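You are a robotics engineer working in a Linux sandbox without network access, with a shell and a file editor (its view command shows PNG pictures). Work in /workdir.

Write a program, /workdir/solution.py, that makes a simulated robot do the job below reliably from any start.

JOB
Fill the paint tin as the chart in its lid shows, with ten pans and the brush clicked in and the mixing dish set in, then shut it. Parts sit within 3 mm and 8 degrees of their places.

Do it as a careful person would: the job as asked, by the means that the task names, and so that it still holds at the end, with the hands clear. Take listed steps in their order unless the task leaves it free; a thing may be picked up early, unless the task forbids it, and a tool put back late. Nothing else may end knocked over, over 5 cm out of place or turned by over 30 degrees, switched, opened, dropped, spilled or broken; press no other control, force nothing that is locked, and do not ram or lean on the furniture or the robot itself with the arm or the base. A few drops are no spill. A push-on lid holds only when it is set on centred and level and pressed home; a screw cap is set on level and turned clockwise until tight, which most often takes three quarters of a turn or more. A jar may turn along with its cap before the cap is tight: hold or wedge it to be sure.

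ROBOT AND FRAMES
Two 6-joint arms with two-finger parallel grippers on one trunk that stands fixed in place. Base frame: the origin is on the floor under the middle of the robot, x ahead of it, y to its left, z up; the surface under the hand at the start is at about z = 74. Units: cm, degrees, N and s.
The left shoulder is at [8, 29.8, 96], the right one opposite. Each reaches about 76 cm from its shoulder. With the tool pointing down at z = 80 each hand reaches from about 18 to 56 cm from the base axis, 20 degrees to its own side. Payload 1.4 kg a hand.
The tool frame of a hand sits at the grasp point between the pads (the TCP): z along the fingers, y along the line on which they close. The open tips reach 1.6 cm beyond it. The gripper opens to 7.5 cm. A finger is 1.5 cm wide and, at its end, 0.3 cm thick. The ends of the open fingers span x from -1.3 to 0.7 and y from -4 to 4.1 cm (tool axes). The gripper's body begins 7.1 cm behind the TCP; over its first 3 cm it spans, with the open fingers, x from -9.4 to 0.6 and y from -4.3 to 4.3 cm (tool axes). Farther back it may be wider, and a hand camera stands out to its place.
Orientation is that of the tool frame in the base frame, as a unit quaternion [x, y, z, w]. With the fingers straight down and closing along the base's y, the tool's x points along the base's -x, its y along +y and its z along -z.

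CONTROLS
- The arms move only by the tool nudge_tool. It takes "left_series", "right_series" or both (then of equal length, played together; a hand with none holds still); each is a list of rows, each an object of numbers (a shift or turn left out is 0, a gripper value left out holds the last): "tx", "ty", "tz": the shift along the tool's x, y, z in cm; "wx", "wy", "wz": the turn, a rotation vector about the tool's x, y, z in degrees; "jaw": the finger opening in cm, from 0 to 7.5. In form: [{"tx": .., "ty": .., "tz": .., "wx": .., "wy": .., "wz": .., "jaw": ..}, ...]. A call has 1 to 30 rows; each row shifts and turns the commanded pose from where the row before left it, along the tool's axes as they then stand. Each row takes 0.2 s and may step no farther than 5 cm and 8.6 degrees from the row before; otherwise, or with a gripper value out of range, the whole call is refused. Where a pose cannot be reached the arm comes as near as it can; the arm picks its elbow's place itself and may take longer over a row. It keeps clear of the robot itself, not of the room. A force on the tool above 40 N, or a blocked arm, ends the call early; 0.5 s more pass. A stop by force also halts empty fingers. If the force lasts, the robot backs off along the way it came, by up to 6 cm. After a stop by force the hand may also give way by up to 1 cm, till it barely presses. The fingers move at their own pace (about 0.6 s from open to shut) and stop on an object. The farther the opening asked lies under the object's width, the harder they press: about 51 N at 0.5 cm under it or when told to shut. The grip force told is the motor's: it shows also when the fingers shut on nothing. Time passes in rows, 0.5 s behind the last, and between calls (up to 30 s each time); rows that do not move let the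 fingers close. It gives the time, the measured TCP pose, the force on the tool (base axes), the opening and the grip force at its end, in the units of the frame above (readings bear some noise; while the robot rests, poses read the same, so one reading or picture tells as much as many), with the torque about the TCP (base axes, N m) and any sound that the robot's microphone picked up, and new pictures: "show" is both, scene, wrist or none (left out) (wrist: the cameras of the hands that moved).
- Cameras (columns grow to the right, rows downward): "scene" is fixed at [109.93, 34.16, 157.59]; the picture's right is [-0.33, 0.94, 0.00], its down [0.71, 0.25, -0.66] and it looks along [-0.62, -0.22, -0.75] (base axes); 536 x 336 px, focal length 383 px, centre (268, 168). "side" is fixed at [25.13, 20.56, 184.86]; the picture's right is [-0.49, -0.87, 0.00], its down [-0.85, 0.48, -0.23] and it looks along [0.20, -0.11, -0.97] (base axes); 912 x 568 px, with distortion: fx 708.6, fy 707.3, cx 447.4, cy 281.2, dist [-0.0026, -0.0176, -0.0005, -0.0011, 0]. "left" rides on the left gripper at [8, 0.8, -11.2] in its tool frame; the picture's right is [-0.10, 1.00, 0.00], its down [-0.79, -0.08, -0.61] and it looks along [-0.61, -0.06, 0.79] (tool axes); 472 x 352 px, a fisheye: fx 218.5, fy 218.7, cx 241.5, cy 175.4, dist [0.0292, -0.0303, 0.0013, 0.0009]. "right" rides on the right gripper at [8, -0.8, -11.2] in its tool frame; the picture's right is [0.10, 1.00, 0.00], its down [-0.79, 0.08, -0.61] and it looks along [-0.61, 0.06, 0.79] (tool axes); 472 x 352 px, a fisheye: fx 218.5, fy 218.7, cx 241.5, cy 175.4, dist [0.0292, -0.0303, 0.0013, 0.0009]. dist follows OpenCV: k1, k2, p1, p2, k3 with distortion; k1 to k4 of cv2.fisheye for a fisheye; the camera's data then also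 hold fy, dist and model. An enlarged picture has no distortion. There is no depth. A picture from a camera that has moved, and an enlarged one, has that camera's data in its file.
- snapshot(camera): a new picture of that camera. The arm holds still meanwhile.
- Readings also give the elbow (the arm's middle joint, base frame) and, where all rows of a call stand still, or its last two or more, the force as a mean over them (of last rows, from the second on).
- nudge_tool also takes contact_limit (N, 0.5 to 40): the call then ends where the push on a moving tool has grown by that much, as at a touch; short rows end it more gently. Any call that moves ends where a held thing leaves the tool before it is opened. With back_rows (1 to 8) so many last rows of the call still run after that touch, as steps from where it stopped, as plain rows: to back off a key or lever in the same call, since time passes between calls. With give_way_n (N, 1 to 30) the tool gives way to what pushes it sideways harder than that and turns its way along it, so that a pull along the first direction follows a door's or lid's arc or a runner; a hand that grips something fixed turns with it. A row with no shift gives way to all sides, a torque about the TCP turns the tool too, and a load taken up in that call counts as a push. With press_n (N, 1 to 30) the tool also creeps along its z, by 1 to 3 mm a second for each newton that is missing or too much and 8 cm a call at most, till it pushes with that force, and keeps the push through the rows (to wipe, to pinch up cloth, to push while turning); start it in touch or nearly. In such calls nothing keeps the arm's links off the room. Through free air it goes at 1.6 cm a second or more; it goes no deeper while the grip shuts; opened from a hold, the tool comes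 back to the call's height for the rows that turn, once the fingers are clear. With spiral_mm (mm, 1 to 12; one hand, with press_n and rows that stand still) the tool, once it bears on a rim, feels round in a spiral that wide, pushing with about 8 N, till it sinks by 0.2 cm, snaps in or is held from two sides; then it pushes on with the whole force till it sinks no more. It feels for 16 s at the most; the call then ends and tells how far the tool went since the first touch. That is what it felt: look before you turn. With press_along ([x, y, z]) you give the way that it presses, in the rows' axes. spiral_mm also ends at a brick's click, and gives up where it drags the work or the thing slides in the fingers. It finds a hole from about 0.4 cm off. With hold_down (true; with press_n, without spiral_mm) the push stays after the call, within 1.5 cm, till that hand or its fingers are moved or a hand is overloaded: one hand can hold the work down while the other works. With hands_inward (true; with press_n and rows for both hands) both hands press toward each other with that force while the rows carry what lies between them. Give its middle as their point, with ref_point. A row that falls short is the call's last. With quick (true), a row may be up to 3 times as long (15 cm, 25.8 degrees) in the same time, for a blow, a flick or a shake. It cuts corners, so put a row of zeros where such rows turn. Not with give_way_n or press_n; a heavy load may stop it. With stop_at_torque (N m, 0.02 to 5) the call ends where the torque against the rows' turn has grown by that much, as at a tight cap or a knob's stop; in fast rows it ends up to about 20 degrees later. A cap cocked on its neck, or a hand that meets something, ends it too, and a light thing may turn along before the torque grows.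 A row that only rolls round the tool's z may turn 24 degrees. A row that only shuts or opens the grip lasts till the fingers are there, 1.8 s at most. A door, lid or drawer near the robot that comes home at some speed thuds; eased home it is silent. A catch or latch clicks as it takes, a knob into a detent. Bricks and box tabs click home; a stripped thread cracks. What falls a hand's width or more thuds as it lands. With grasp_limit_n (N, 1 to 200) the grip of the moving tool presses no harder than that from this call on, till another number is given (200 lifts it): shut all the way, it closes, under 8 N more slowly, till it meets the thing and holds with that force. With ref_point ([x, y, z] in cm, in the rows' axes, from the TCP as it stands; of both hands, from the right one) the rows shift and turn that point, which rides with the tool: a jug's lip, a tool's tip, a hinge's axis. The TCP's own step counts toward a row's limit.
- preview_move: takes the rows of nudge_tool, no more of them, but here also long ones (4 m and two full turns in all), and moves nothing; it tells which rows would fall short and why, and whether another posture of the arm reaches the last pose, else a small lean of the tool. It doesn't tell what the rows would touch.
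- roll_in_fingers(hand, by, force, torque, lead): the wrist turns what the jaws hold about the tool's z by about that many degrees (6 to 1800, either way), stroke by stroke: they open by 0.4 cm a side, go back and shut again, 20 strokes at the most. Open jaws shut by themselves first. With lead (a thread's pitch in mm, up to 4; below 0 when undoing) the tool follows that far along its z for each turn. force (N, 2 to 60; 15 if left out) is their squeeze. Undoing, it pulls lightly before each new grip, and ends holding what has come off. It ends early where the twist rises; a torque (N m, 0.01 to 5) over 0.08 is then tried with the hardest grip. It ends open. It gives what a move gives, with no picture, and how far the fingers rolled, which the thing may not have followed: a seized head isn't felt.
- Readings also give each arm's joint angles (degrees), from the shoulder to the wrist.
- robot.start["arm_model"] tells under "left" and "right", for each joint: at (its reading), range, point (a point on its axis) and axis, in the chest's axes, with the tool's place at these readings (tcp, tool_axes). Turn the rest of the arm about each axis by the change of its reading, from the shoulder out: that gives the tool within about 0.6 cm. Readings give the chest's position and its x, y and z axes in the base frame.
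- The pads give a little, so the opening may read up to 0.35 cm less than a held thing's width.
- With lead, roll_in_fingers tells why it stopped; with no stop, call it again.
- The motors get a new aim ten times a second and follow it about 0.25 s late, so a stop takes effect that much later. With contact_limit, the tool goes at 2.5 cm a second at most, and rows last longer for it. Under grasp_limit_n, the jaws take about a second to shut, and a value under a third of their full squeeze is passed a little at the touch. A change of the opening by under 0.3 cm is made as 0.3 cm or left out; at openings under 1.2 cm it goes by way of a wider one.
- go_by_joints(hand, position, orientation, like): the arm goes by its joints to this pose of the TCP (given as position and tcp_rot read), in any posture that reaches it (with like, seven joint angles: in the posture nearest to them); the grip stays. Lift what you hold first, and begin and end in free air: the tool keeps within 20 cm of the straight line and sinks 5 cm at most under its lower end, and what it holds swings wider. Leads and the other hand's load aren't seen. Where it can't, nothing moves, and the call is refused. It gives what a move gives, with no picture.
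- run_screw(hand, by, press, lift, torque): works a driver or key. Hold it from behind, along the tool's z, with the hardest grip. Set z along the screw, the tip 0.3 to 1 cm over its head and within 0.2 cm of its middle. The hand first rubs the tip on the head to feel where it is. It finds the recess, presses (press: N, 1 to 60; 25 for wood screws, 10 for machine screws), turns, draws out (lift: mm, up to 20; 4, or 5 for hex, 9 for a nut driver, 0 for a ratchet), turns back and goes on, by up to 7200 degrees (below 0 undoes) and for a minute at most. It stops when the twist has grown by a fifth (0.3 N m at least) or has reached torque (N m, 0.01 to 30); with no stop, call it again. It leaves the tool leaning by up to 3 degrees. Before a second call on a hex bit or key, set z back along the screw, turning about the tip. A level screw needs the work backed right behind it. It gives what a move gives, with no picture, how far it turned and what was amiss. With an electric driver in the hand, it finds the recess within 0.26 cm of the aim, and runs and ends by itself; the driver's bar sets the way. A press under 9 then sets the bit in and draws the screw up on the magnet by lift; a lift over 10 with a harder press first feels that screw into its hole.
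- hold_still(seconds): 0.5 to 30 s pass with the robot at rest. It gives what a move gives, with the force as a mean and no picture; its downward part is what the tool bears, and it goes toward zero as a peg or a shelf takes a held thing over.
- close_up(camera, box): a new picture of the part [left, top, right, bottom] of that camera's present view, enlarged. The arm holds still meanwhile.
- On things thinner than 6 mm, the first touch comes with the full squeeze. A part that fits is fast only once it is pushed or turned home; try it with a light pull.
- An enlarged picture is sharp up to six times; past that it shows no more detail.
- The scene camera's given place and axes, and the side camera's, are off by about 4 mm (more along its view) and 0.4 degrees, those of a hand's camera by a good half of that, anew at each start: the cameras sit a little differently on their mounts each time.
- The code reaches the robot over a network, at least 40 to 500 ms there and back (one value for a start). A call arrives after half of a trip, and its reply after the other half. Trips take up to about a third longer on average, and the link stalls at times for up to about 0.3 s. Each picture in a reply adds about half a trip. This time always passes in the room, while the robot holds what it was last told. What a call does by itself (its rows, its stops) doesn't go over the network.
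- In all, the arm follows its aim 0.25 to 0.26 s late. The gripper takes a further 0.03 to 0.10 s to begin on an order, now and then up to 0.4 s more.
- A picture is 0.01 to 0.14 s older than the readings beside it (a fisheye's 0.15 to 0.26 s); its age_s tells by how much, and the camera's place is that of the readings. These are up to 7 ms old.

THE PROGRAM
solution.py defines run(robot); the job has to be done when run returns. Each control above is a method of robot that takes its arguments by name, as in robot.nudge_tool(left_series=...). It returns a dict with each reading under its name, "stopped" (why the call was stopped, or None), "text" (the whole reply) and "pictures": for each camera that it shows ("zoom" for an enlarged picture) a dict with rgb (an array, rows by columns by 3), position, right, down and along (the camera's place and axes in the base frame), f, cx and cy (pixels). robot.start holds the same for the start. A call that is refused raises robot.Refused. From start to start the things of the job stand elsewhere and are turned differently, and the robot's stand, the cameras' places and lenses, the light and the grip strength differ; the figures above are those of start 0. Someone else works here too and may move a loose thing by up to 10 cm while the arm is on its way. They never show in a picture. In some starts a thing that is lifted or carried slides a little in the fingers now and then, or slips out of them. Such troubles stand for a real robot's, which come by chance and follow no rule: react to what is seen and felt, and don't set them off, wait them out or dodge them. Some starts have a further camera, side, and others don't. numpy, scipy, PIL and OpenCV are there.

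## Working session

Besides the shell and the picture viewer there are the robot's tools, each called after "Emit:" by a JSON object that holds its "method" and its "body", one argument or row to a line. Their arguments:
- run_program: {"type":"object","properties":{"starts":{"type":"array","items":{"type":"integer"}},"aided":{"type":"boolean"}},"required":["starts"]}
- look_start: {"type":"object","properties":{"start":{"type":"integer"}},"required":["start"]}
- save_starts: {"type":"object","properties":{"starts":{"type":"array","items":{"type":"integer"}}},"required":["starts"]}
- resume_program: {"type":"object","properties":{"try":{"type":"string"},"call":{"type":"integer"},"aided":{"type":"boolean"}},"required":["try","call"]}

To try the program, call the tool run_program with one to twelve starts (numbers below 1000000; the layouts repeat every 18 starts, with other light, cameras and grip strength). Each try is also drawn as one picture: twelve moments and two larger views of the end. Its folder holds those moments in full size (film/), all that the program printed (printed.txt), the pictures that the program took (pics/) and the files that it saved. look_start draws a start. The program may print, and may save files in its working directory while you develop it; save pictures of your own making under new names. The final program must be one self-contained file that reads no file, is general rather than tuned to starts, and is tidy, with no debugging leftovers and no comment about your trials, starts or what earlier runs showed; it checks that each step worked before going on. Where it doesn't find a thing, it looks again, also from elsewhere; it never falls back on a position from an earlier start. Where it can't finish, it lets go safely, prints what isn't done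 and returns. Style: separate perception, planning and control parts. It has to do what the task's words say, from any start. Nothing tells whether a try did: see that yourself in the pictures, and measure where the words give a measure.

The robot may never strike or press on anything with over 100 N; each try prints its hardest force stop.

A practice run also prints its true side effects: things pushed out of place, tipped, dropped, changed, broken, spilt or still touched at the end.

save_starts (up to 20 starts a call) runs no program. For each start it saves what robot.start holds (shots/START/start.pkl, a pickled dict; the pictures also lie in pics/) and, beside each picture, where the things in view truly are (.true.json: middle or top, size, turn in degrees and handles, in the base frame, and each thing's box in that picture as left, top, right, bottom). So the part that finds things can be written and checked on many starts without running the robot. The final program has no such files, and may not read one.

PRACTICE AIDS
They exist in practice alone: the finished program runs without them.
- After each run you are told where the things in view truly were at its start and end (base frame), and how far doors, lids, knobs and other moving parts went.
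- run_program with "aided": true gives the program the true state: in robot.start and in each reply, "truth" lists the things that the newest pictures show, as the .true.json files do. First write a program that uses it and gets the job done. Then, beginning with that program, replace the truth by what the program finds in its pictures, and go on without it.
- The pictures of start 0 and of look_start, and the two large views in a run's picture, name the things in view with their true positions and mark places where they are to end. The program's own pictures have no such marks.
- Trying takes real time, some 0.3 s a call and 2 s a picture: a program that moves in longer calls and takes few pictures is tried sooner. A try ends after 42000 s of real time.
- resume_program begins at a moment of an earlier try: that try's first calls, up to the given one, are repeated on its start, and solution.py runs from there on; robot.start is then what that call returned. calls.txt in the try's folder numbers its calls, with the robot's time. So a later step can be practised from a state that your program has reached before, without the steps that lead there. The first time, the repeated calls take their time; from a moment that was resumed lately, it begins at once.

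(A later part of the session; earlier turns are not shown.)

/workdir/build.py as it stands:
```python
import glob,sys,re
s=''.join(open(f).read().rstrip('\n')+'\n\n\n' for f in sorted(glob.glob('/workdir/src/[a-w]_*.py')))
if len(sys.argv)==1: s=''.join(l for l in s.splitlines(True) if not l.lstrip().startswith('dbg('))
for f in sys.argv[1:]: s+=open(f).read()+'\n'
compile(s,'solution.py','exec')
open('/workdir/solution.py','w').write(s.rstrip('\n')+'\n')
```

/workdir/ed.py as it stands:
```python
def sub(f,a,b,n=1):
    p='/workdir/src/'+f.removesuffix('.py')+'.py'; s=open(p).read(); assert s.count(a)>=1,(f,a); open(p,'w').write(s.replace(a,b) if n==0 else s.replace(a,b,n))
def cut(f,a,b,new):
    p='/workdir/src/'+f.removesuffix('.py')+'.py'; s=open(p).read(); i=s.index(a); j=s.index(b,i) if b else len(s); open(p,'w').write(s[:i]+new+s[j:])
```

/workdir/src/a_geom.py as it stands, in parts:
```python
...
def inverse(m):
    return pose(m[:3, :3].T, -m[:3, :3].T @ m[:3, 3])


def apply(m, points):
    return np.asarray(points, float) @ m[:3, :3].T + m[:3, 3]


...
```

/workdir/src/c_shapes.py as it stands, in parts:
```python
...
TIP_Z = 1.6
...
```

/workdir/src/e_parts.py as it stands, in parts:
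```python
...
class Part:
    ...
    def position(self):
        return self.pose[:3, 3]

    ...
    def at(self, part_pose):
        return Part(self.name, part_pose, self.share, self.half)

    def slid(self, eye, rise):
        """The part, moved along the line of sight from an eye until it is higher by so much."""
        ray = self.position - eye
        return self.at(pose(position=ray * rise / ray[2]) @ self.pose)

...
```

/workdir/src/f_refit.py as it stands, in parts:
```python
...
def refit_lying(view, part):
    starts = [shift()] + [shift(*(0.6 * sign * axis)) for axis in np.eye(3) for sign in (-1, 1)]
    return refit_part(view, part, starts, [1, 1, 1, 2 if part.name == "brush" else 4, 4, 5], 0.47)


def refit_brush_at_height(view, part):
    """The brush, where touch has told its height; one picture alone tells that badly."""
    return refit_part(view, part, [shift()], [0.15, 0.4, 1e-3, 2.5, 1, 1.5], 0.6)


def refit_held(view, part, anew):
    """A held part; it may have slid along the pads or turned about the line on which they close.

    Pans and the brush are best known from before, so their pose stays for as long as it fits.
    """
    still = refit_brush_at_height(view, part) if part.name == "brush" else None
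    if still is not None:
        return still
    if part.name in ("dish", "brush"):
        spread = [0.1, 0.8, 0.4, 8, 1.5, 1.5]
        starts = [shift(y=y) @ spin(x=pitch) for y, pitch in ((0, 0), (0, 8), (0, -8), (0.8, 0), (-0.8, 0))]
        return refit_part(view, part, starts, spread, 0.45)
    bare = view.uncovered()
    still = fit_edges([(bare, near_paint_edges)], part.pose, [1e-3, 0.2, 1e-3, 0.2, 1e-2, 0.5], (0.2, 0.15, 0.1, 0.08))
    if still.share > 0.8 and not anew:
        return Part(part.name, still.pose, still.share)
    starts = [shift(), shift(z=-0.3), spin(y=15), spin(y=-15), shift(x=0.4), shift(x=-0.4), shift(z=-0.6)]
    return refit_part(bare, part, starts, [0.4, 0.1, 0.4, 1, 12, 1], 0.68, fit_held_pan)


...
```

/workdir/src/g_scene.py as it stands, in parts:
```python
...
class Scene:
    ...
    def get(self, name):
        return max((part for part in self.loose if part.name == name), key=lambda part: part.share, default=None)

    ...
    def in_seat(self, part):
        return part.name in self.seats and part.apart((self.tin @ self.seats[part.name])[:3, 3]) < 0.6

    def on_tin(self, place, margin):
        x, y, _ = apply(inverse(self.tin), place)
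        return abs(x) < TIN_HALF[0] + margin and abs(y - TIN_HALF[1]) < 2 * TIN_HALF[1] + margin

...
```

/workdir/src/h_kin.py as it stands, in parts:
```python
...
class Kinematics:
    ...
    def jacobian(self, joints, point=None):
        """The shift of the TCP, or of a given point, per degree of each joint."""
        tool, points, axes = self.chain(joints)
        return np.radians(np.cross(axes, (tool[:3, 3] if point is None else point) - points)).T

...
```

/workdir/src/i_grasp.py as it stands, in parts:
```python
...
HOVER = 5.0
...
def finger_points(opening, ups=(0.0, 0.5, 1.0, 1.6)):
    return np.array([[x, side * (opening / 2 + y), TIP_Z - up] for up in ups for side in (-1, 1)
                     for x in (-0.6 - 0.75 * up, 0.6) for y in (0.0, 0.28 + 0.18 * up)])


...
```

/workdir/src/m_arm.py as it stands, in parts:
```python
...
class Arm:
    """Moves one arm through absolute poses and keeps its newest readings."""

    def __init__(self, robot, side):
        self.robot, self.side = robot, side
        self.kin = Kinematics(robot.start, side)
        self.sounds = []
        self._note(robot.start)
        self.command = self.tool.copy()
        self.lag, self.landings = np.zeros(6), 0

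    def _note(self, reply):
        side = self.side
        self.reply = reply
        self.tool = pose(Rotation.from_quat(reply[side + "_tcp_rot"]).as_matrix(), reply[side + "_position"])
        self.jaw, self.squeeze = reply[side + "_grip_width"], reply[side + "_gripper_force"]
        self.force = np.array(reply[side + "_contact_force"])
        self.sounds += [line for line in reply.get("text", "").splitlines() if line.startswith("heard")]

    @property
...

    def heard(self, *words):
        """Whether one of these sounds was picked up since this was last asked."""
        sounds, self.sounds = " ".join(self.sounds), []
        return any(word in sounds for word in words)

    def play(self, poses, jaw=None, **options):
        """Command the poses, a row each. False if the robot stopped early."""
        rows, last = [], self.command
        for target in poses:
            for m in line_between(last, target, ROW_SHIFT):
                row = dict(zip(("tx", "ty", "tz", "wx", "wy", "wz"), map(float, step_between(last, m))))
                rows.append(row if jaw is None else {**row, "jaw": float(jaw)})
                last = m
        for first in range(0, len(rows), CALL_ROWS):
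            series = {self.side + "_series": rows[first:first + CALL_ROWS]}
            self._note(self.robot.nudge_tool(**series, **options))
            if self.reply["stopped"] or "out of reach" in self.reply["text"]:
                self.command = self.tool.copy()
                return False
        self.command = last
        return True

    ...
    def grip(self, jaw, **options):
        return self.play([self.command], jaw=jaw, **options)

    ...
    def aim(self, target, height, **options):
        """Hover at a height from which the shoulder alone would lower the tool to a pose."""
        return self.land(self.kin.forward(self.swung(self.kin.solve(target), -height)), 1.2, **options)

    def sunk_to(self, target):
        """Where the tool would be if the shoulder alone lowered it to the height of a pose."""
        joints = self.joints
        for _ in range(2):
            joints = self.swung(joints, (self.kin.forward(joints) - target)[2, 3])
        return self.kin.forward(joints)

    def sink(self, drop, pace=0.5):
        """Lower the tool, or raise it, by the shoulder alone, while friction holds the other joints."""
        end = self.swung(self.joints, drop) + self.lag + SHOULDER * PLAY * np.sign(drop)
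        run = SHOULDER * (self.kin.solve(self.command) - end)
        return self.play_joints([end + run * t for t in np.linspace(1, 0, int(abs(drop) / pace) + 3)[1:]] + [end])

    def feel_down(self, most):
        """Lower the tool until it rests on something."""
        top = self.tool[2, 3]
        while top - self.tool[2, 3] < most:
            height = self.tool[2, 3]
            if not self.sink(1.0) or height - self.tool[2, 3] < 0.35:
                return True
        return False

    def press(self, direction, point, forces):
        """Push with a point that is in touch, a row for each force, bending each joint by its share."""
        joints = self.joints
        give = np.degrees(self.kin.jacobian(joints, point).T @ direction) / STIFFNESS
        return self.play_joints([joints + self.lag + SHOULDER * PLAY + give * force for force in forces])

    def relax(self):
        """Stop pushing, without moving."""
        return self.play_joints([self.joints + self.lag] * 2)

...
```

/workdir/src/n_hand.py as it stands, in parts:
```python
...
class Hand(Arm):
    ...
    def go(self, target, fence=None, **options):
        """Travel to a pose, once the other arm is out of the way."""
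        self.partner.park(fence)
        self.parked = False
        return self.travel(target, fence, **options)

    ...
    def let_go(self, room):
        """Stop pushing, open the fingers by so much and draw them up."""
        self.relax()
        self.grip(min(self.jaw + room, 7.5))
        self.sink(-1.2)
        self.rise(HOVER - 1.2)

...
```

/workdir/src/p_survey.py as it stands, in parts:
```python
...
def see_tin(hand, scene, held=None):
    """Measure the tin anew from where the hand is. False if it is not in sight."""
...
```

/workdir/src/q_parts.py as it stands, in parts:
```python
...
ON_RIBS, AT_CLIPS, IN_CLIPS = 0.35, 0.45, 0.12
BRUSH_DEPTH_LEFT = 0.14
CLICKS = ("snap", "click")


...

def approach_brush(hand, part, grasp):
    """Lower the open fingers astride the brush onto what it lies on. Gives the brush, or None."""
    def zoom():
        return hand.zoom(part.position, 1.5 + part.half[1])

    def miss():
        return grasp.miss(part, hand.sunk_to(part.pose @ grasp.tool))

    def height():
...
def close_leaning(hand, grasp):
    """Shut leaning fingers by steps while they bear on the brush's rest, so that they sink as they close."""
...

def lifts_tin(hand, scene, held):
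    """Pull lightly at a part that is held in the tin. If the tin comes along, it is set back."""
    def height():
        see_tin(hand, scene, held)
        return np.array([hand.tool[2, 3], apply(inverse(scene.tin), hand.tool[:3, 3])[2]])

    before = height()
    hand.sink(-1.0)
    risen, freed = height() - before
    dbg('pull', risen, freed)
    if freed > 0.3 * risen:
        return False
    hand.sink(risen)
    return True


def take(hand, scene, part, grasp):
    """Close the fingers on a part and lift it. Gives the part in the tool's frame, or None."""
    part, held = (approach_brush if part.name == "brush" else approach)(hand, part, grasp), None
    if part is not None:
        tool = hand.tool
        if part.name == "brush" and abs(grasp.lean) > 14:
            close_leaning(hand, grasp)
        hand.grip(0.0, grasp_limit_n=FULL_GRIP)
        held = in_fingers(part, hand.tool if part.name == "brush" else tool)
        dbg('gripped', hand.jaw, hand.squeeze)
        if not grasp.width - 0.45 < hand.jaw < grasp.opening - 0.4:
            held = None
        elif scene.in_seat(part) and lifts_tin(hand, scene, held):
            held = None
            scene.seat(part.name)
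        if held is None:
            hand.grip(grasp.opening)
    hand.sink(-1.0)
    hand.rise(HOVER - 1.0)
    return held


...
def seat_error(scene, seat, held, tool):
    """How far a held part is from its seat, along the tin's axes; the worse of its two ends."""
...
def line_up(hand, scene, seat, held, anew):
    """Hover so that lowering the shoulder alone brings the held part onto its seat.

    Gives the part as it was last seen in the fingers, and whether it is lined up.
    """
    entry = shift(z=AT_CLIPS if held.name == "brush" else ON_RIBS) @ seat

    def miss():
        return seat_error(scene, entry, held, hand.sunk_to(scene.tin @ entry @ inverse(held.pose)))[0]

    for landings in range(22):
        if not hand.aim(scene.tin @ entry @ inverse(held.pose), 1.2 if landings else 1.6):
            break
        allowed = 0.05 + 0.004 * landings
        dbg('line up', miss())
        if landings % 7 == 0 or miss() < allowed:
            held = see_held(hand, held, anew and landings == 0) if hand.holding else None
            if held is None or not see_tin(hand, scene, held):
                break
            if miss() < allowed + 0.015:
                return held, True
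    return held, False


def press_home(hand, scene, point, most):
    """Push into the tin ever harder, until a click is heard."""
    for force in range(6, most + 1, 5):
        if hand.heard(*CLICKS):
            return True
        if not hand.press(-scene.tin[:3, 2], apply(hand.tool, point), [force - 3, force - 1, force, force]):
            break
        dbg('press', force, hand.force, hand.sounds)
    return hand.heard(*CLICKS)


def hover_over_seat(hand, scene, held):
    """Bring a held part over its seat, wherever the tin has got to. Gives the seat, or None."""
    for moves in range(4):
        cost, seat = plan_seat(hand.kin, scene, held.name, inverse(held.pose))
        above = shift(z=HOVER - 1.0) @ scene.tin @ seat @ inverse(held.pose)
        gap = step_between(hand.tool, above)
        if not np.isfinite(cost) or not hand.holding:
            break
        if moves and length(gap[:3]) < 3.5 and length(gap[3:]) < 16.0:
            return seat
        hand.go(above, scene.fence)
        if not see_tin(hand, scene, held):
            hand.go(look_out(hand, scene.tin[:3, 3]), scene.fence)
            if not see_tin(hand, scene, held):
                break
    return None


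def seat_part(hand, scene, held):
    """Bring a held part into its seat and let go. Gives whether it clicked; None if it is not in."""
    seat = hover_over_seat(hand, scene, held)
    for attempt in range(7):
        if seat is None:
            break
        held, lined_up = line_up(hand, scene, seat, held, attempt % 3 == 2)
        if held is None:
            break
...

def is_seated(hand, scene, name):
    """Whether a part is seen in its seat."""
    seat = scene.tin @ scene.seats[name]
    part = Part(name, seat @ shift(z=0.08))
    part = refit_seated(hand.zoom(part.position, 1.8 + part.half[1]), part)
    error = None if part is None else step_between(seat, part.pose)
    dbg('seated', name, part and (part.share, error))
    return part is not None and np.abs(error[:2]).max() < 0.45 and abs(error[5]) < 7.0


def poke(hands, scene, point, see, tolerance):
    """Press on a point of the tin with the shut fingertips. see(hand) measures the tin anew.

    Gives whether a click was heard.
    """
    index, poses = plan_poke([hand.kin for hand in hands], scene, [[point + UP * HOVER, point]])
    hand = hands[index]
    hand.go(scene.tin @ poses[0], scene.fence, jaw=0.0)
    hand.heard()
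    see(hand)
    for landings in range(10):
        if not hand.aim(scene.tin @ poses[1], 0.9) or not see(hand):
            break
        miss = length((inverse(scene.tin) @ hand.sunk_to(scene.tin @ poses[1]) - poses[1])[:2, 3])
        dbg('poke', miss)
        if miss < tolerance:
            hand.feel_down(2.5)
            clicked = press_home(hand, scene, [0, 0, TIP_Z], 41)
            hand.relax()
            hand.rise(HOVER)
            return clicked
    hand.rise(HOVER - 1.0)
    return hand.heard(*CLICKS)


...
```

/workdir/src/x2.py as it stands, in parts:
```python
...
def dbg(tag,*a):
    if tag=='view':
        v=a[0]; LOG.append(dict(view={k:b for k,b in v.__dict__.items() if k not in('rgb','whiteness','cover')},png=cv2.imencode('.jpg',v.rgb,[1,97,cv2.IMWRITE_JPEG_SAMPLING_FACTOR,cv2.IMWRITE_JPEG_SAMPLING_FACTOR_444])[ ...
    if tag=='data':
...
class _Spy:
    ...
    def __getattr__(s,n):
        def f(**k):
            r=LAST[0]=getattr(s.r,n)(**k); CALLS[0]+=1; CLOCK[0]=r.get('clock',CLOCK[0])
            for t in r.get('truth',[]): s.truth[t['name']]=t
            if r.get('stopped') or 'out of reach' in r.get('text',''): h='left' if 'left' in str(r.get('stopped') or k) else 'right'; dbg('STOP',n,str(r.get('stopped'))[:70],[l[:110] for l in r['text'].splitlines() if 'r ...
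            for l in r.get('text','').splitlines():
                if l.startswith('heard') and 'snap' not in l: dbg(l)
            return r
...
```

```bash
cd /workdir; grep -n "feel_down" src/*.py | grep -v "def "; cat src/g_scene.py src/r_lid.py src/j_lid.py
```

```text
src/n_hand.py:49:                self.feel_down(30.0)
src/q_parts.py:88:            hand.feel_down(2.0)
src/q_parts.py:278:            hand.feel_down(2.5)
src/q_parts.py:314:    hand.feel_down(5.0)
# =============================================================================
# Perception: what is known of the table
# =============================================================================


class Scene:
    """The tin, the loose parts and the parts already in the tin, as last seen."""

    def __init__(self):
        self.tin, self.raised, self.chart = None, 0.0, None
        self.loose, self.seated = [], set()
        self.fence, self.rest = None, None
        self.failures, self.lost_at, self.searches = [], {}, collections.Counter()

    @property
    def seats(self):
        """Each part's pose in the tin, in the order of the leaflet: two rows, dish, brush."""
        seats = {}
        for row in (range(5), range(5, 10)):
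            for i in sorted(row, key=lambda i: length(apply(self.tin, [*CELLS[i], 0])[:2])):
                seats[self.chart[i]] = shift(*CELLS[i], TIN_FLOOR + PAN_HALF[2])
        return {**seats, "dish": DISH_SEAT, "brush": BRUSH_SEAT}

    def with_tin(self, tin):
        other = copy.copy(self)
        other.tin = tin
        return other

    def get(self, name):
        return max((part for part in self.loose if part.name == name), key=lambda part: part.share, default=None)

    def stand_in(self, name, within=np.inf):
        """The toppled pan, its paint not in sight, that is most likely the one of this name; or None.

        With within, it has to lie so near to where that pan was lost.
        """
        def away(part):
            return part.apart(self.lost_at[name]) if name in self.lost_at else 100.0

        blanks = [part for part in self.loose if part.name == "blank" and name in self.chart and away(part) < within
                  and part.position @ self.fence[0] < self.fence[1] + 5.0]
        return max(blanks, key=lambda part: part.share + 0.5 * (abs(part.pose[2, 2]) < 0.6) - away(part) / 20.0,
                   default=None)

    def missing(self):
        return [name for name in self.seats if name not in self.seated and self.get(name) is None]

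    def forget(self, part):
        self.loose = [other for other in self.loose if other.name != part.name or other.apart(part.position) > 3.0]

    def seat(self, name):
        self.seated.add(name)
        self.loose = [part for part in self.loose if part.name != name or not self.on_tin(part.position, 1.0)]

    def in_seat(self, part):
        return part.name in self.seats and part.apart((self.tin @ self.seats[part.name])[:3, 3]) < 0.6

    def on_tin(self, place, margin):
        x, y, _ = apply(inverse(self.tin), place)
        return abs(x) < TIN_HALF[0] + margin and abs(y - TIN_HALF[1]) < 2 * TIN_HALF[1] + margin

    def absorb(self, parts, tin_too=False):
        """Take in newly seen parts; those on the tin only if asked, and never the chart's patches."""
        for part in parts:
            if self.on_tin(part.position, 0.0) and (not tin_too or part.name in (*self.seated, "blank")
                                                    or part.share < 0.75 or self.is_patch(part)):
                continue
            if part.name == "blank" and any(other.name != "blank" and other.distance(part.position) < 1.5
                                            for other in self.loose):
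                continue
            self.loose = [other for other in self.loose if other.apart(part.position) >
                          (5.0 if other.name == part.name != "blank" else 1.5 + (other.name == "blank"))]
            self.loose.append(part)

    def is_patch(self, part):
        if part.name not in self.chart:
            return False
        x, y = CELLS[self.chart.index(part.name)]
        return part.apart(apply(self.tin, [x, LID_Y + y, CHART_Z])) < 1.0 and part.share < 0.9

    def seated_parts(self):
        return [Part(name, self.tin @ seat) for name, seat in self.seats.items() if name in self.seated]

    def obstacles(self, part):
        """Boxes that the fingers have to keep clear of when they take a part."""
        boxes = [other for other in self.loose if other.name != "blank" and other.apart(part.position) > 1.0]
        for middle in (0.0, LID_Y):
            for a, b, _ in rectangle_sides([0, middle, TIN_RIM / 2], *(TIN_HALF - 0.15), 0.0):
                half = np.abs(b - a) / 2 + [0.15, 0.15, TIN_RIM / 2]
                boxes.append(Part("wall", self.tin @ pose(position=(a + b) / 2), half=half))
        return [box for box in boxes + self.seated_parts() if box.distance(part.position) < 8.0]

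    def set_fence(self):
        """Take the strip in which the parts lie as known ground; the leaflet stands beyond it."""
        points = np.concatenate([part.corners for part in self.loose if part.name in self.seats])[:, :2]
        middle, (a, b), angle = cv2.minAreaRect(points.astype(np.float32))
        normal = turn([0, 0, angle + 90 * (a > b)])[:, 0]
        normal *= np.sign(normal[:2] @ middle)
        self.fence = normal, float(np.max(points @ normal[:2])) + 1.5
# =============================================================================
# Control: shutting the lid
# =============================================================================

PINCH_OPENING, PIVOT_FORCE = 1.8, 6
CATCH = np.array([0.0, -4.8, LID_TOP])


def open_lid(scene):
    return scene.tin @ lid_frame(scene.raised)


def pinch_wall(hand, scene, pinch):
    """Take the lid or the base by its wall. False if that fails, or if the tin has moved meanwhile."""
    def tray():
        return open_lid(scene) if pinch[1, 3] > TIN_HALF[1] else scene.tin

    planned = tray() @ pinch
    hand.go(shift(z=HOVER) @ planned, scene.fence, jaw=PINCH_OPENING)
    if not see_tin(hand, scene) or length((tray() @ pinch - planned)[:2, 3]) > 4.5:
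        return False
    for height in (1.3,) + (0.03,) * 9:
        if not hand.land(shift(z=height) @ tray() @ pinch, 1.8) or not see_tin(hand, scene):
            break
        error = (inverse(tray()) @ hand.tool - pinch)[:3, 3]
        dbg('pinch', error)
        if error[2] < 0.1 and length(error[:2]) < 0.45:
            hand.grip(0.0)
            dbg('pinched', hand.jaw)
            if hand.jaw < 0.6:
                return True
            hand.grip(PINCH_OPENING)
    hand.rise(HOVER)
    return False


def move_tin(hands, scene, judge):
    """Draw the tin by its wall to where judge(scene) gives a lower cost."""
    if not look_round_tin(hands, scene):
        return
    plan = plan_drag([hand.kin for hand in hands], scene, judge)
    dbg('drag', plan and (plan[0], plan[1][:3, 3], step_between(scene.tin, plan[2])))
    if plan is None:
        return
    hand, pinch, goal = hands[plan[0]], plan[1], plan[2]
    if pinch_wall(hand, scene, pinch):
        grip = inverse(scene.tin) @ hand.tool
        start = shift(z=0.4) @ scene.tin
        swing = turn([0, 0, wrap(heading(goal[:3, 0]) - heading(start[:3, 0]))])
        end = pose(swing @ start[:3, :3], [*goal[:2, 3], start[2, 3]])
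        hand.follow([m @ grip for m in [start] + line_between(start, end, 0.6, 3.0)])
        hand.sink(0.6)
        scene.tin = hand.tool @ inverse(grip)
        hand.let_go(1.4)
        see_tin(hand, scene)


def stand_lid_up(hand, scene, swing):
    """Swing the lid up by its wall and let go of it."""
    if not pinch_wall(hand, scene, swing.pinches[0]):
        return
    see_tin(hand, scene)
    offset = pose(position=(inverse(open_lid(scene)) @ hand.tool - swing.pinches[0])[:3, 3])
    path = [scene.tin @ lid_frame(max(angle, scene.raised)) @ offset @ pinch
            for angle, pinch in zip(swing.angles, swing.pinches)]
    held = hand.follow(path[1:swing.firm])
    dbg('firm', step_between(path[swing.firm - 1], hand.tool), hand.jaw, hand.force, LIDNOW(hand))
    if held and swing.pivot:
        hand.grip(0.0, grasp_limit_n=PIVOT_FORCE)
        hand.follow(path[swing.firm:])
        dbg('swung', step_between(path[-1], hand.tool), hand.jaw, hand.force, LIDNOW(hand))
    hand.grip(PINCH_OPENING, grasp_limit_n=FULL_GRIP)
    away = 2.2 * (scene.tin @ lid_frame(swing.angles[-1] - 15))[:3, 2]
    hand.follow(line_between(hand.tool, pose(position=away) @ hand.tool, 0.7))
    hand.rise(scene.tin[2, 3] + 19.0 - hand.tool[2, 3])
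    dbg('left lid', LIDNOW(hand))


def push_lid_over(hands, scene):
    """Tip the standing lid onto the base with the shut fingers. Gives whether its catch clicked."""
    index, poses = plan_poke([hand.kin for hand in hands], scene, [push_path(x) for x in (0.0, -3.0, 3.0)])
    hand, path = hands[index], scene.tin @ poses
    hand.go(path[0], scene.fence, jaw=0.0)
    hand.heard()
    hand.follow([m for a, b in zip(path, path[1:]) for m in line_between(a, b, 1.0)])
    dbg('pushed', hand.force, LIDNOW(hand))
    hand.rise(HOVER + 5.0)
    return hand.heard(*CLICKS)


def see_shut_tin(hand, scene, enlarged=False):
    """Measure the shut tin from where the hand is. False if it is not in sight."""
    view = hand.zoom(apply(scene.tin, [0, 0, LID_TOP]), 17.0) if enlarged else hand.look()
    fit = find_shut_tin(view, scene.tin)
    dbg('see shut', fit and (fit.share, fit.count, step_between(scene.tin, fit.pose)))
    if fit is not None:
        scene.tin = fit.pose
    return fit is not None


def lid_state(hands, scene, looks):
    """Look whether the lid lies "open" or "down" on the base; if neither is seen, it is "standing"."""
    for hand in itertools.islice(glances(hands, scene), looks):
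        if see_shut_tin(hand, scene, True):
            return "down"
        if see_tin(hand, scene):
            return "open"
    return "standing"


def shut_lid(hands, scene):
    """Stand the lid up, tip it over and press it home. Gives whether it was heard and seen to shut."""
    kins = [hand.kin for hand in hands]
    swings, pushes, presses, latched = 0, 0, 0, False
    while swings < 10 and pushes < 5 and presses < 4:
        state = lid_state(hands, scene, 3 if pushes else 1)
        dbg('LID', state, latched)
        if state == "down" and latched:
            return True
        if state == "down":
            presses += 1
            latched = poke(hands, scene, CATCH, lambda hand: see_shut_tin(hand, scene), 0.5)
        elif state == "standing":
            pushes += 1
            latched = push_lid_over(hands, scene)
        else:
            swings += 1
            if plan_swing(kins, scene)[0] > SWING_COST or swings % 3 == 0:
                move_tin(hands, scene, lambda scene: plan_swing(kins, scene)[0])
            cost, index, swing = plan_swing(kins, scene)
            dbg('swing', cost, index, swing.pinches[0][:3, 3], swing.pivot, swing.angles[-1])
            if np.isfinite(cost):
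                stand_lid_up(hands[index], scene, swing)
                scene.failures.append(scene.tin @ swing.poses[0])
    return False
# =============================================================================
# Planning: how to swing the lid over, and how to press with the fingertips
# =============================================================================

SIDE_WALL, FAR_WALL = 8.75, 17.55
SWING_COST = 9.0


class Swing:
    """A way to stand the lid up by a wall. Over the last degrees the wall may pivot in the fingers."""

    def __init__(self, hold, tilt, pivot, end):
        self.pivot = pivot
        self.angles = np.linspace(0, end, 21)
        tilts = tilt + np.maximum(self.angles - (end - pivot), 0.0)
        self.firm = int(np.sum(tilts == tilt))
        self.pinches = hold @ np.array([grasp_tool(t, 0, 0.3, 0.0) for t in tilts])
        self.poses = np.array([lid_frame(angle) for angle in self.angles]) @ self.pinches
        self.cost = (tilt / 35) ** 2 + (pivot / 22) ** 2 + ((100 - end) / 6) ** 2


@functools.cache
def all_swings():
    swings = []
    for end in (90, 100):
        for x, y in itertools.product((-SIDE_WALL, SIDE_WALL), (11.0, 13.5)):
            swings += [Swing(shift(x, y, LID_FLOOR) @ spin(z=-90), tilt, pivot, end)
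                       for tilt in (5, 15, 25, 35, 45) for pivot in range(0, 81 - tilt, 10)]
            swings += [Swing(shift(x, y, LID_FLOOR) @ spin(z=90), tilt, 0, end) for tilt in range(-35, 6, 10)]
        swings += [Swing(shift(x, FAR_WALL, LID_FLOOR) @ spin(z=yaw), tilt, 0, end)
                   for x in (-4.5, 0.0, 4.5) for yaw in (0, 180) for tilt in range(-25, 46, 10)]
    return [swing for swing in swings if carried(swing.poses, HAND_POINTS)[..., 2].min() > 2.0]


def plan_swing(kins, scene):
    """The cost of the best way to stand the lid up, the arm's index and the swing."""
    swings = all_swings()
    tools = scene.tin @ np.array([swing.poses for swing in swings])
    costs = np.array([kin.strain(tools).max(-1) + pose_cost(kin, tools[:, 0])
                      + (np.abs(np.diff(kin.solve(tools), axis=1)).max((1, 2)) / 12) ** 4 for kin in kins])
    costs += (beyond_fence(scene.fence, tools).max(-1) / 2.0) ** 2 + [swing.cost for swing in swings]
    corners = carried(scene.tin @ lid_frame(15.0), np.array([[x, FAR_WALL, 0.0] for x in (-SIDE_WALL, 0.0, SIDE_WALL)]))
    costs += 3.0 * max(2.5 - kins[0].off_plate(corners).min(), 0.0) ** 2
    for failed in scene.failures:
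        near = np.linalg.norm(tools[:, 0, :3, 3] - failed[:3, 3], axis=1) < 2.0
        costs += near * np.maximum(4.0 - 6.0 * unlikeness(failed, tools[:, 0]), 0.0)
    index, best = np.unravel_index(np.argmin(costs), costs.shape)
    return costs[index, best], index, swings[best]


def push_path(x):
    """Where the fingertips go, in the tin's frame, to push the standing lid over from behind."""
    arc = [apply(lid_frame(angle), [x, 15.0, -0.35]) for angle in range(90, 173, 9)]
    return np.array([[x, y, z] for y, z in ((10.0, 16.5), (14.0, 15.0), (14.0, 10.4), (11.0, 10.4))] + arc)


def plan_poke(kins, scene, paths):
    """The arm's index and the tool's poses that best lead the shut fingertips along one of the paths.

    A path lists points in the tin's frame; so are the poses given.
    """
    yaws, tilts = np.array(list(itertools.product(range(0, 360, 15), range(-24, 43, 6)))).T
    holds = np.array([spin(z=yaw) @ grasp_tool(tilt, 0, 0.0, 0.0) for yaw, tilt in zip(yaws, tilts)])
    poses = np.array([[shift(*point) for point in path] for path in paths])[:, None] @ holds[:, None]
    tools = scene.tin @ poses
    costs = np.array([(kin.strain(tools) + (kin.solve(tools)[..., 5] / 70) ** 2).mean(-1) for kin in kins])
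    costs += (beyond_fence(scene.fence, tools).max(-1) / 2.0) ** 2 + (tilts / 14) ** 2
    index, path, hold = np.unravel_index(np.argmin(costs), costs.shape)
    return index, poses[path, hold]


def footprint(tin):
    """Points all over the open tin."""
    return apply(tin @ shift(y=TIN_HALF[1]), face_points(TIN_HALF[0], 2 * TIN_HALF[1], 0.0))


def crowding(scene, tin):
    """A cost for what lies in the way of the tin, if it is drawn to this pose."""
    points = np.concatenate([footprint(m) for m in line_between(scene.tin, tin, 1.5)])
    things = [(part.position, 2.2 + part.half[1]) for part in scene.loose if part.name != "blank"]
    things += [] if scene.rest is None else [(scene.rest, 6.5)]
    cost = sum(max(room - np.linalg.norm((points - place)[:, :2], axis=1).min(), 0.0) for place, room in things)
    before, after = (scene.fence[1] - footprint(m) @ scene.fence[0] for m in (scene.tin, tin))
    return 12.0 * (cost + max(after.max() - max(before.max(), 42.0), 0.0) + max(min(before.min(), 2.0) - after.min(), 0.0))


def plan_drag(kins, scene, judge):
    """How to draw the tin to where judge(scene) gives a lower cost; None if there is no such way.

    Gives the arm's index, the tool's pose on a wall in the tin's frame, and the tin's new pose.
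    """
    holds = [shift(x, y, z) @ spin(z=yaw) for x in (-4.5, 4.5) for yaw in (0, 180)
             for y, z in ((-5.75, 0.55), (FAR_WALL, LID_FLOOR))]
    holds += [shift(x, 12.0, LID_FLOOR) @ spin(z=yaw) for x in (-SIDE_WALL, SIDE_WALL) for yaw in (-90, 90)]
    pinches = np.array([hold @ grasp_tool(tilt, 0, 0.3, 0.0) for hold in holds for tilt in TILTS])
    effort = np.tile(np.square(TILTS) / 600.0, len(holds)) + 2.0 * (pinches[:, 1, 3] > 5.9)
    middle = pose(position=apply(scene.tin, [0, 5.9, 0]))
    best, plan = judge(scene), None
    for x, y, yaw in itertools.product((0, -4.5, 4.5, -9, 9), (0, -4.5, 4.5, -9, 9), (0, -28, 28, -56, 56)):
        goal = shift(x, y) @ middle @ spin(z=yaw) @ inverse(middle) @ scene.tin
        tools = np.array([scene.tin] + line_between(scene.tin, goal, 5.0, 20.0))[:, None] @ pinches
        costs = np.array([pose_cost(kin, tools, scene.fence).max(0) for kin in kins]) + effort
        cost = costs.min() + crowding(scene, goal) + (x * x + y * y) / 10.0 + yaw * yaw / 300.0
        if cost < best:
            cost += judge(scene.with_tin(goal))
            index, pinch = np.unravel_index(np.argmin(costs), costs.shape)
            if cost < best and (x or y or yaw):
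                best, plan = cost, (index, pinches[pinch], goal)
    return plan
```

```bash
cd /workdir; python3 - <<'E'
from ed import *
cut('m_arm','    def feel_down(self, most):','    def press(self','''    def feel_down(self, most):
        """Lower the tool until it rests on something; the farther out, the longer the steps have to be."""
        top, step = self.tool[2, 3], max(1.0, -1.5 * self.kin.jacobian(self.joints)[2, 1])
        while top - self.tool[2, 3] < most:
            height = self.tool[2, 3]
            if not self.sink(step) or height - self.tool[2, 3] < 0.35:
                return True
        return False

''')
cut('q_parts','def approach_brush(','def lifts_tin(','''def close_on_brush(hand, grasp):
    """Shut the fingers by steps while they bear on the brush's rest, so that a leaning hand sinks as they close.

    Gives the height of the brush's axis, as this touch tells it.
    """
    for jaw in (grasp.width + 0.6, grasp.width + 0.3):
        hand.grip(jaw)
        hand.feel_down(1.0)
        dbg('closing', hand.jaw, hand.tool[:3, 3])
    hand.grip(0.0, grasp_limit_n=5)
    dbg('closing', hand.jaw, hand.tool[:3, 3])
    return apply(hand.tool, finger_points(grasp.width, (0.0,)))[:, 2].min() + BRUSH_OVER_REST


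def approach_brush(hand, part, grasp):
    """Lower the fingers astride the brush onto what it lies on, and close them lightly. Gives the brush, or None."""
    def zoom():
        return hand.zoom(part.position, 1.5 + part.half[1])

    def miss():
        return grasp.miss(part, hand.sunk_to(part.pose @ grasp.tool))

    def height():
        return (hand.tool - part.pose @ grasp.tool)[2, 3]

    for looks in range(6):
        for _ in range(4 if looks else 1):
            if not hand.aim(part.pose @ grasp.tool, 1.3 if looks else 2.0, jaw=grasp.opening):
                return None
            if miss() < 0.5 + 0.1 * looks:
                break
        part = refit_lying(zoom(), part)
        dbg('aim', part and (part.share, miss(), part.position))
        if part is None:
            return None
        if looks and miss() < 0.7 + 0.1 * looks:
            hand.sink(height())
            hand.feel_down(2.0)
            view = zoom()
            part = refit_lying(view, part)
            dbg('astride', part and (part.share, (hand.tool - part.pose @ grasp.tool)[:3, 3], miss(), hand.force))
            if part is None:
                return None
            if height() < 0.4 and miss() < 2.0:
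                rise = np.clip(close_on_brush(hand, grasp) - part.position[2], -0.7, 0.5)
                dbg('rise', rise)
                return refit_brush_at_height(view, part.slid(view.position, rise)) or part
            hand.relax()
            hand.sink(-1.5)
    return None


''')
sub('q_parts',"BRUSH_DEPTH_LEFT = 0.14","BRUSH_OVER_REST = 0.47")
sub('q_parts','''        if part.name == "brush" and abs(grasp.lean) > 14:
            close_leaning(hand, grasp)
''','')
sub('q_parts','''    hand.sink(risen)
    return True
''','''    hand.feel_down(6.0)
    return True
''')
sub('q_parts','''        elif scene.in_seat(part) and lifts_tin(hand, scene, held):
            held = None
            scene.seat(part.name)
''','''        elif scene.on_tin(part.position, 0.0) and lifts_tin(hand, scene, held):
            held = None
            if scene.in_seat(part):
                scene.seat(part.name)
''')
sub('q_parts','''        if not hand.aim(scene.tin @ entry @ inverse(held.pose), 1.2 if landings else 1.6):
            break
''','''        if not hand.aim(scene.tin @ entry @ inverse(held.pose), 1.2 if landings else 1.6) or hand.clicked:
            break
''')
cut('q_parts','def seat_part(','def is_seated(','''def sink_to_seat(hand, scene, seat, held):
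    """Lower a lined-up part. Gives the part in the fingers, and whether it has found its way in."""
    hand.sink(seat_error(scene, seat, held, hand.tool)[1] + (0.7 if held.name == "brush" else 0.3))
    see_tin(hand, scene, held)
    aside, height = seat_error(scene, seat, held, hand.tool)
    if held.name == "brush" and height < 0.45:
        dbg('on clips', aside, height)
        resting = held.at(hand.tool @ held.pose).slid((hand.tool @ hand.mount)[:3, 3], IN_CLIPS - height)
        held = held.at(inverse(hand.tool) @ resting.pose)
        aside, height = seat_error(scene, seat, held, hand.tool)
    dbg('sunk', aside, height, hand.force, hand.clicked)
    return held, aside < 0.16 and height < 0.3 or aside < 0.1


def seat_part(hand, scene, held):
    """Bring a held part into its seat and let go. Gives whether it clicked; None if it is not in."""
    seat = hover_over_seat(hand, scene, held)
    hand.clicked = False
    for attempt in range(7):
        if seat is None:
            break
        held, lined_up = line_up(hand, scene, seat, held, attempt % 3 == 2)
        if held is None:
            break
        held, entered = sink_to_seat(hand, scene, seat, held) if lined_up else (held, False)
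        if entered:
            press_home(hand, scene, held.position, 6 if held.name == "dish" else 26)
        elif not hand.clicked:
            hand.relax()
            hand.clicked = lifts_tin(hand, scene, held)
        if entered or hand.clicked:
            hand.let_go(0.45 if held.name == "brush" else 0.6)
            return hand.clicked
        hand.sink(-1.0)
        if not lined_up:
            seat = hover_over_seat(hand, scene, held) if attempt < 2 else None
    return None


''')
cut('q_parts','def press_home(','def hover_over_seat(','''def press_home(hand, scene, point, most):
    """Push into the tin ever harder, until a click is heard."""
    for force in range(6, most + 1, 5):
        if hand.clicked or not hand.press(-scene.tin[:3, 2], apply(hand.tool, point), force - np.array([3, 1, 0, 0])):
            break
        dbg('press', force, hand.force, hand.clicked)


''')
sub('q_parts','''    hand.heard()
    see(hand)
''','''    hand.clicked = False
    see(hand)
''')
sub('q_parts','''            clicked = press_home(hand, scene, [0, 0, TIP_Z], 41)
            hand.relax()
            hand.rise(HOVER)
            return clicked
    hand.rise(HOVER - 1.0)
    return hand.heard(*CLICKS)
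''','''            press_home(hand, scene, [0, 0, TIP_Z], 41)
            hand.relax()
            break
    hand.rise(HOVER)
    return hand.clicked
''')
sub('q_parts','CLICKS = ("snap", "click")\n','')
sub('r_lid','    hand.heard()\n','    hand.clicked = False\n')
sub('r_lid','return hand.heard(*CLICKS)','return hand.clicked')
sub('m_arm','        self.sounds = []\n','        self.clicked = False\n')
sub('m_arm','''        self.sounds += [line for line in reply.get("text", "").splitlines() if line.startswith("heard")]
''','''        self.clicked |= any(line.startswith("heard") and ("snap" in line or "click" in line)
                            for line in reply.get("text", "").splitlines())
''')
cut('m_arm','    def heard(self','    def play(self','')
sub('m_arm','"""Moves one arm through absolute poses and keeps its newest readings."""','''"""Moves one arm through absolute poses and keeps its newest readings.

    clicked tells whether a click was heard during its moves since that flag was last cleared.
    """''')
sub('f_refit','''    still = refit_brush_at_height(view, part) if part.name == "brush" else None
    if still is not None:
        return still
''','''    still = refit_held_brush(view, part) if part.name == "brush" else None
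    if still is not None:
        return still
''')
sub('f_refit','def refit_held(view','''def refit_held_brush(view, part):
    """The brush at its known depth in the fingers, unless another depth fits clearly better."""
    still = refit_brush_at_height(view, part)
    if still is not None and still.share > 0.85:
        return still
    others = [refit_brush_at_height(view, part.slid(view.position, rise)) for rise in (-0.9, -0.6, -0.3, 0.3, 0.6)]
    best = max(filter(None, others), key=lambda other: other.share, default=None)
    return best if still is None or best is not None and best.share > still.share + 0.1 else still


def refit_held(view''')
E
grep -n "heard\|sounds\|CLICKS" src/[a-w]_*.py; sed -i "s/if l.startswith('heard') and 'snap' not in l: dbg(l)/if l.startswith('heard'): dbg(l)/" src/x2.py; cat sm.py; grep -h -o "heard: .*" runs/03*/dbg.txt | sed 's/)//g' | sort | uniq -c
```

```text
src/m_arm.py:24:    clicked tells whether a click was heard during its moves since that flag was last cleared.
src/m_arm.py:41:        self.clicked |= any(line.startswith("heard") and ("snap" in line or "click" in line)
src/q_parts.py:195:    """Push into the tin ever harder, until a click is heard."""
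src/q_parts.py:272:    Gives whether a click was heard.
src/r_lid.py:112:    """Stand the lid up, tip it over and press it home. Gives whether it was heard and seen to shut."""
src/w_run.py:116:        undone.append("the lid was not heard and seen to shut")
# summary of a run: per part time/attempts, stops, lid steps
import sys,re,glob
r=sys.argv[1].split('_')
for d in sorted(glob.glob('/workdir/runs/%03d_start%s'%(int(r[0]),r[1] if len(r)>1 else '*'))):
    out=[]; cur=None; t0=0; ev=''
    for l in open(d+'/dbg.txt'):
        m=re.match(r'(\d+)\|\d+\|-?\d+ (.*)',l)
        if not m: continue
        t,w=int(m[1]),m[2].split()
        if w[0]=='PART':
            if w[1]!=cur: cur,t0,ev=w[1],t,''
            ev+='b' if w[3]=='blank' else '.'
        elif w[0]=='sunk': ev+='s'
        elif w[:2]==['set','down']: ev+='D'
        elif w[0]=='pull': ev+='U'
        elif w[:2]==['held','None']: ev+='N'
        elif w[0]=='STOP': ev+='B' if 'blocked' in l else 'R' if 'None' in w[2] else 'F'; out+=['[%d FORCE]'%t]*(ev[-1]=='F')
        elif w[0]=='poke': ev+='p'*(not ev.endswith('p'))
        elif w[0]=='drag': out.append('[drag@%d%s]'%(t,' None'*(w[1]=='None')))
        elif w[0]=='DONE': out.append('%s@%d %s%s%s'%(cur[:3],t,ev,'' if w[2]=='True' else '?','' if w[3]=='True' or cur=='dish' else '!')); ev=''
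        elif w[0] in('CHECK','FILLED','MISSING') and '()' not in w[1]: out.append('[%d %s]'%(t,m[2][:60]))
        elif w[0]=='LID': out.append('%s@%d%s'%(w[1],t,ev)); ev=''
        elif w[:2]==['left','lid']: out.append('lid='+w[2][1:])
        elif w[0]=='TROUBLE': out.append('[TROUBLE %d]'%t)
    print(d[14:],'|',' '.join(out),'|',open(d+'/printed.txt').read().strip()[-100:])
      3 heard: click
      3 heard: click 
      1 heard: pop 
     50 heard: snap
```

```bash
cd /workdir; python3 - <<'E'
from ed import *
sub('q_parts','''    hand.sink(-1.0)
    risen, freed = height() - before
    dbg('pull', risen, freed)
    if freed > 0.3 * risen:
''','''    hand.sink(-1.6)
    risen, freed = height() - before
    dbg('pull', risen, freed)
    if risen < 0.7 or freed > 0.25 * risen:
''')
sub('q_parts','''            return hand.clicked
        hand.sink(-1.0)
''','''            return hand.clicked
''')
E
sed -i "s/elif w\[0\]=='pull': ev+='U'/elif w[0]=='pull': ev+='U'*(float(w[1])>=.7 and float(w[2])<=.25*float(w[1]))/" sm.py
python3 build.py src/x2.py
```

```text
(no output)
```

Emit:
{"method": "run_program", "body": {
  "starts": [8,1],
  "aided": true
}}

```text
start 8: the program ran to its end; ended at 1482 s after 1026 calls; force stops 0; side effects: none; picture: runs/039_start8/film.png
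truly, at the start (base frame, cm): paint tin middle [47.2, 9.3, 75.6], turned 94.0 degrees; mixing dish middle [71.5, 24.3, 75.3], turned 48.0 degrees; yellow paint pan middle [54.5, 23.8, 75.3], turned 27.0 degrees; orange paint pan middle [71.5, -10.5, 75.3], turned 134.0 degrees; red paint pan middle [56.8, 37.0, 75.3], turned 145.0 degrees; pink paint pan middle [48.1, -15.5, 75.3], turned 79.0 degrees; purple paint pan middle [51.6, 39.5, 75.3], turned 9.0 degrees; blue paint pan middle [49.4, -25.8, 75.3], turned 110.0 degrees; teal paint pan middle [58.1, -23.7, 75.3], turned -142.0 degrees; green paint pan middle [44.8, 35.9, 74.9], turned 164.0 degrees; brown paint pan middle [65.1, -26.2, 75.3], turned -118.0 degrees; black paint pan middle [64.1, 33.3, 75.3], turned -163.0 degrees; pocket brush middle [69.2, 35.2, 75.8], turned -90.0 degrees; paint tin lid middle [35.5, 8.5, 74.7], turned to 178.7 degrees (shut 0.0, open 180.0); white paint pan middle [53.6, -29.8, 75.3], turned -91.0 degrees; grey paint pan middle [61.1, 23.3, 75.3], turned -80.0 degrees
truly, at the end (base frame, cm): paint tin middle [47.5, 8.5, 75.4], turned 95.0 degrees; mixing dish middle [47.0, 14.3, 75.7], turned -85.0 degrees; yellow paint pan middle [45.4, 1.5, 75.7], turned -85.0 degrees; orange paint pan middle [45.2, 3.7, 75.7], turned -85.0 degrees; red paint pan middle [45.0, 5.9, 75.7], turned 95.0 degrees; pink paint pan middle [44.9, 8.1, 75.7], turned 95.0 degrees; purple paint pan middle [44.7, 10.3, 75.7], turned -85.0 degrees; blue paint pan middle [50.8, 2.0, 75.7], turned -85.0 degrees; teal paint pan middle [50.6, 4.2, 75.7], turned -85.0 degrees; green paint pan middle [50.4, 6.3, 75.7], turned 95.0 degrees; brown paint pan middle [50.2, 8.5, 75.7], turned -85.0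 degrees; black paint pan middle [50.1, 10.7, 75.7], turned 95.0 degrees; pocket brush middle [47.7, 6.0, 75.8], turned 95.0 degrees; white paint pan middle [53.6, -29.8, 75.3], turned -91.0 degrees
truly, parts that move: paint tin lid turns from 0 (shut) to 180 (open) degrees: 178.7 at the start, -0 to 180 on the way, -0 at the end
The tin is filled and shut.

start 1: the program ran to its end; ended at 1648 s after 1152 calls; force stops 0; side effects: none; picture: runs/039_start1/film.png
truly, at the start (base frame, cm): paint tin middle [31.2, 26.7, 75.4], turned 45.0 degrees; mixing dish middle [15.8, 64.7, 75.3], turned 59.0 degrees; yellow paint pan middle [32.7, 53.4, 75.3], turned 112.0 degrees; orange paint pan middle [52.2, 25.1, 75.3], turned 36.0 degrees; red paint pan middle [11.3, 45.8, 75.3], turned -145.0 degrees; pink paint pan middle [51.5, 6.3, 75.3], turned 147.0 degrees; purple paint pan middle [14.6, 55.9, 75.3], turned 131.0 degrees; blue paint pan middle [44.2, 12.3, 75.3], turned 122.0 degrees; teal paint pan middle [66.6, 26.4, 75.3], turned 21.0 degrees; green paint pan middle [12.2, 51.9, 75.3], turned -122.0 degrees; brown paint pan middle [54.6, 38.2, 75.3], turned -179.0 degrees; black paint pan middle [19.6, 55.9, 75.3], turned 144.0 degrees; pocket brush middle [25.2, 64.5, 75.8], turned -46.0 degrees; paint tin lid middle [22.9, 35.0, 75.4], turned to 180.0 degrees (shut 0.0, open 180.0); grey work mat middle [43.9, 33.6, 74.4], turned -46.0 degrees; grey paint pan middle [27.7, 50.3, 75.3], turned -35.0 degrees
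truly, at the end (base frame, cm): paint tin middle [31.8, 26.4, 75.4], turned 20.0 degrees; mixing dish middle [37.2, 28.4, 75.7], turned -159.0 degrees; yellow paint pan middle [24.5, 26.5, 75.7], turned 20.0 degrees; orange paint pan middle [26.5, 27.3, 75.7], turned 21.0 degrees; red paint pan middle [28.6, 28.0, 75.7], turned 20.0 degrees; pink paint pan middle [30.6, 28.8, 75.7], turned -159.0 degrees; purple paint pan middle [32.7, 29.6, 75.7], turned 21.0 degrees; blue paint pan middle [26.4, 21.5, 75.7], turned -159.0 degrees; teal paint pan middle [28.4, 22.2, 75.7], turned 21.0 degrees; green paint pan middle [30.5, 23.0, 75.7], turned -159.0 degrees; brown paint pan middle [32.5, 23.8, 75.7], turned -160.0 degrees; black paint pan middle [34.6, 24.5, 75.7], turned 21.0 degrees; pocket brush middle [29.4, 25.5, 75.8], turned 20.0 degrees; grey paint pan middle [27.7, 50.3, 75.3], turned -35.0 degrees; paint tin lid middle [31.8, 26.4, 76.8], turned to -0.0 degrees (shut 0.0, open 180.0); brush rest middle [24.8, 65.3, 75.4], turned -45.0 degrees
truly, parts that move: paint tin lid turns from 0 (shut) to 180 (open) degrees: 180 at the start, -0 to 180 on the way, -0 at the end
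The tin is filled and shut.
```

```bash
cd /workdir; python3 sm.py 39
```

```text
039_start1 | [334 MISSING (brown black) ([0.7  0.71 0.  ] 69.41)] yel@425 .sp ora@538 .sp red@697 .D.sp pin@762 ..s pur@835 .s blu@905 .s tea@1032 .D.s gre@1107 .sp bro@1275 .s bla@1406 .s dis@1453 .s bru@1518 .s open@1533 [drag@1537] lid=89.40 standing@1601 down@1621 down@1643p | The tin is filled and shut.
039_start8 | [67 MISSING (dish) ([1. 0. 0.] 75.05)] ora@205 .D.sp red@267 .s yel@337 .s pin@396 .s pur@606 .sssssssD.s tea@660 .s gre@833 ..D.sp blu@887 .s bro@1000 .D.s bla@1070 .s dis@1205 .D.s bru@1317 .ss open@1327 [1348 FORCE] lid=0.00 open@1360F [drag@1363] [1425 FORCE] lid=85.80 standing@1436F down@1457 down@1477p | The tin is filled and shut.
```

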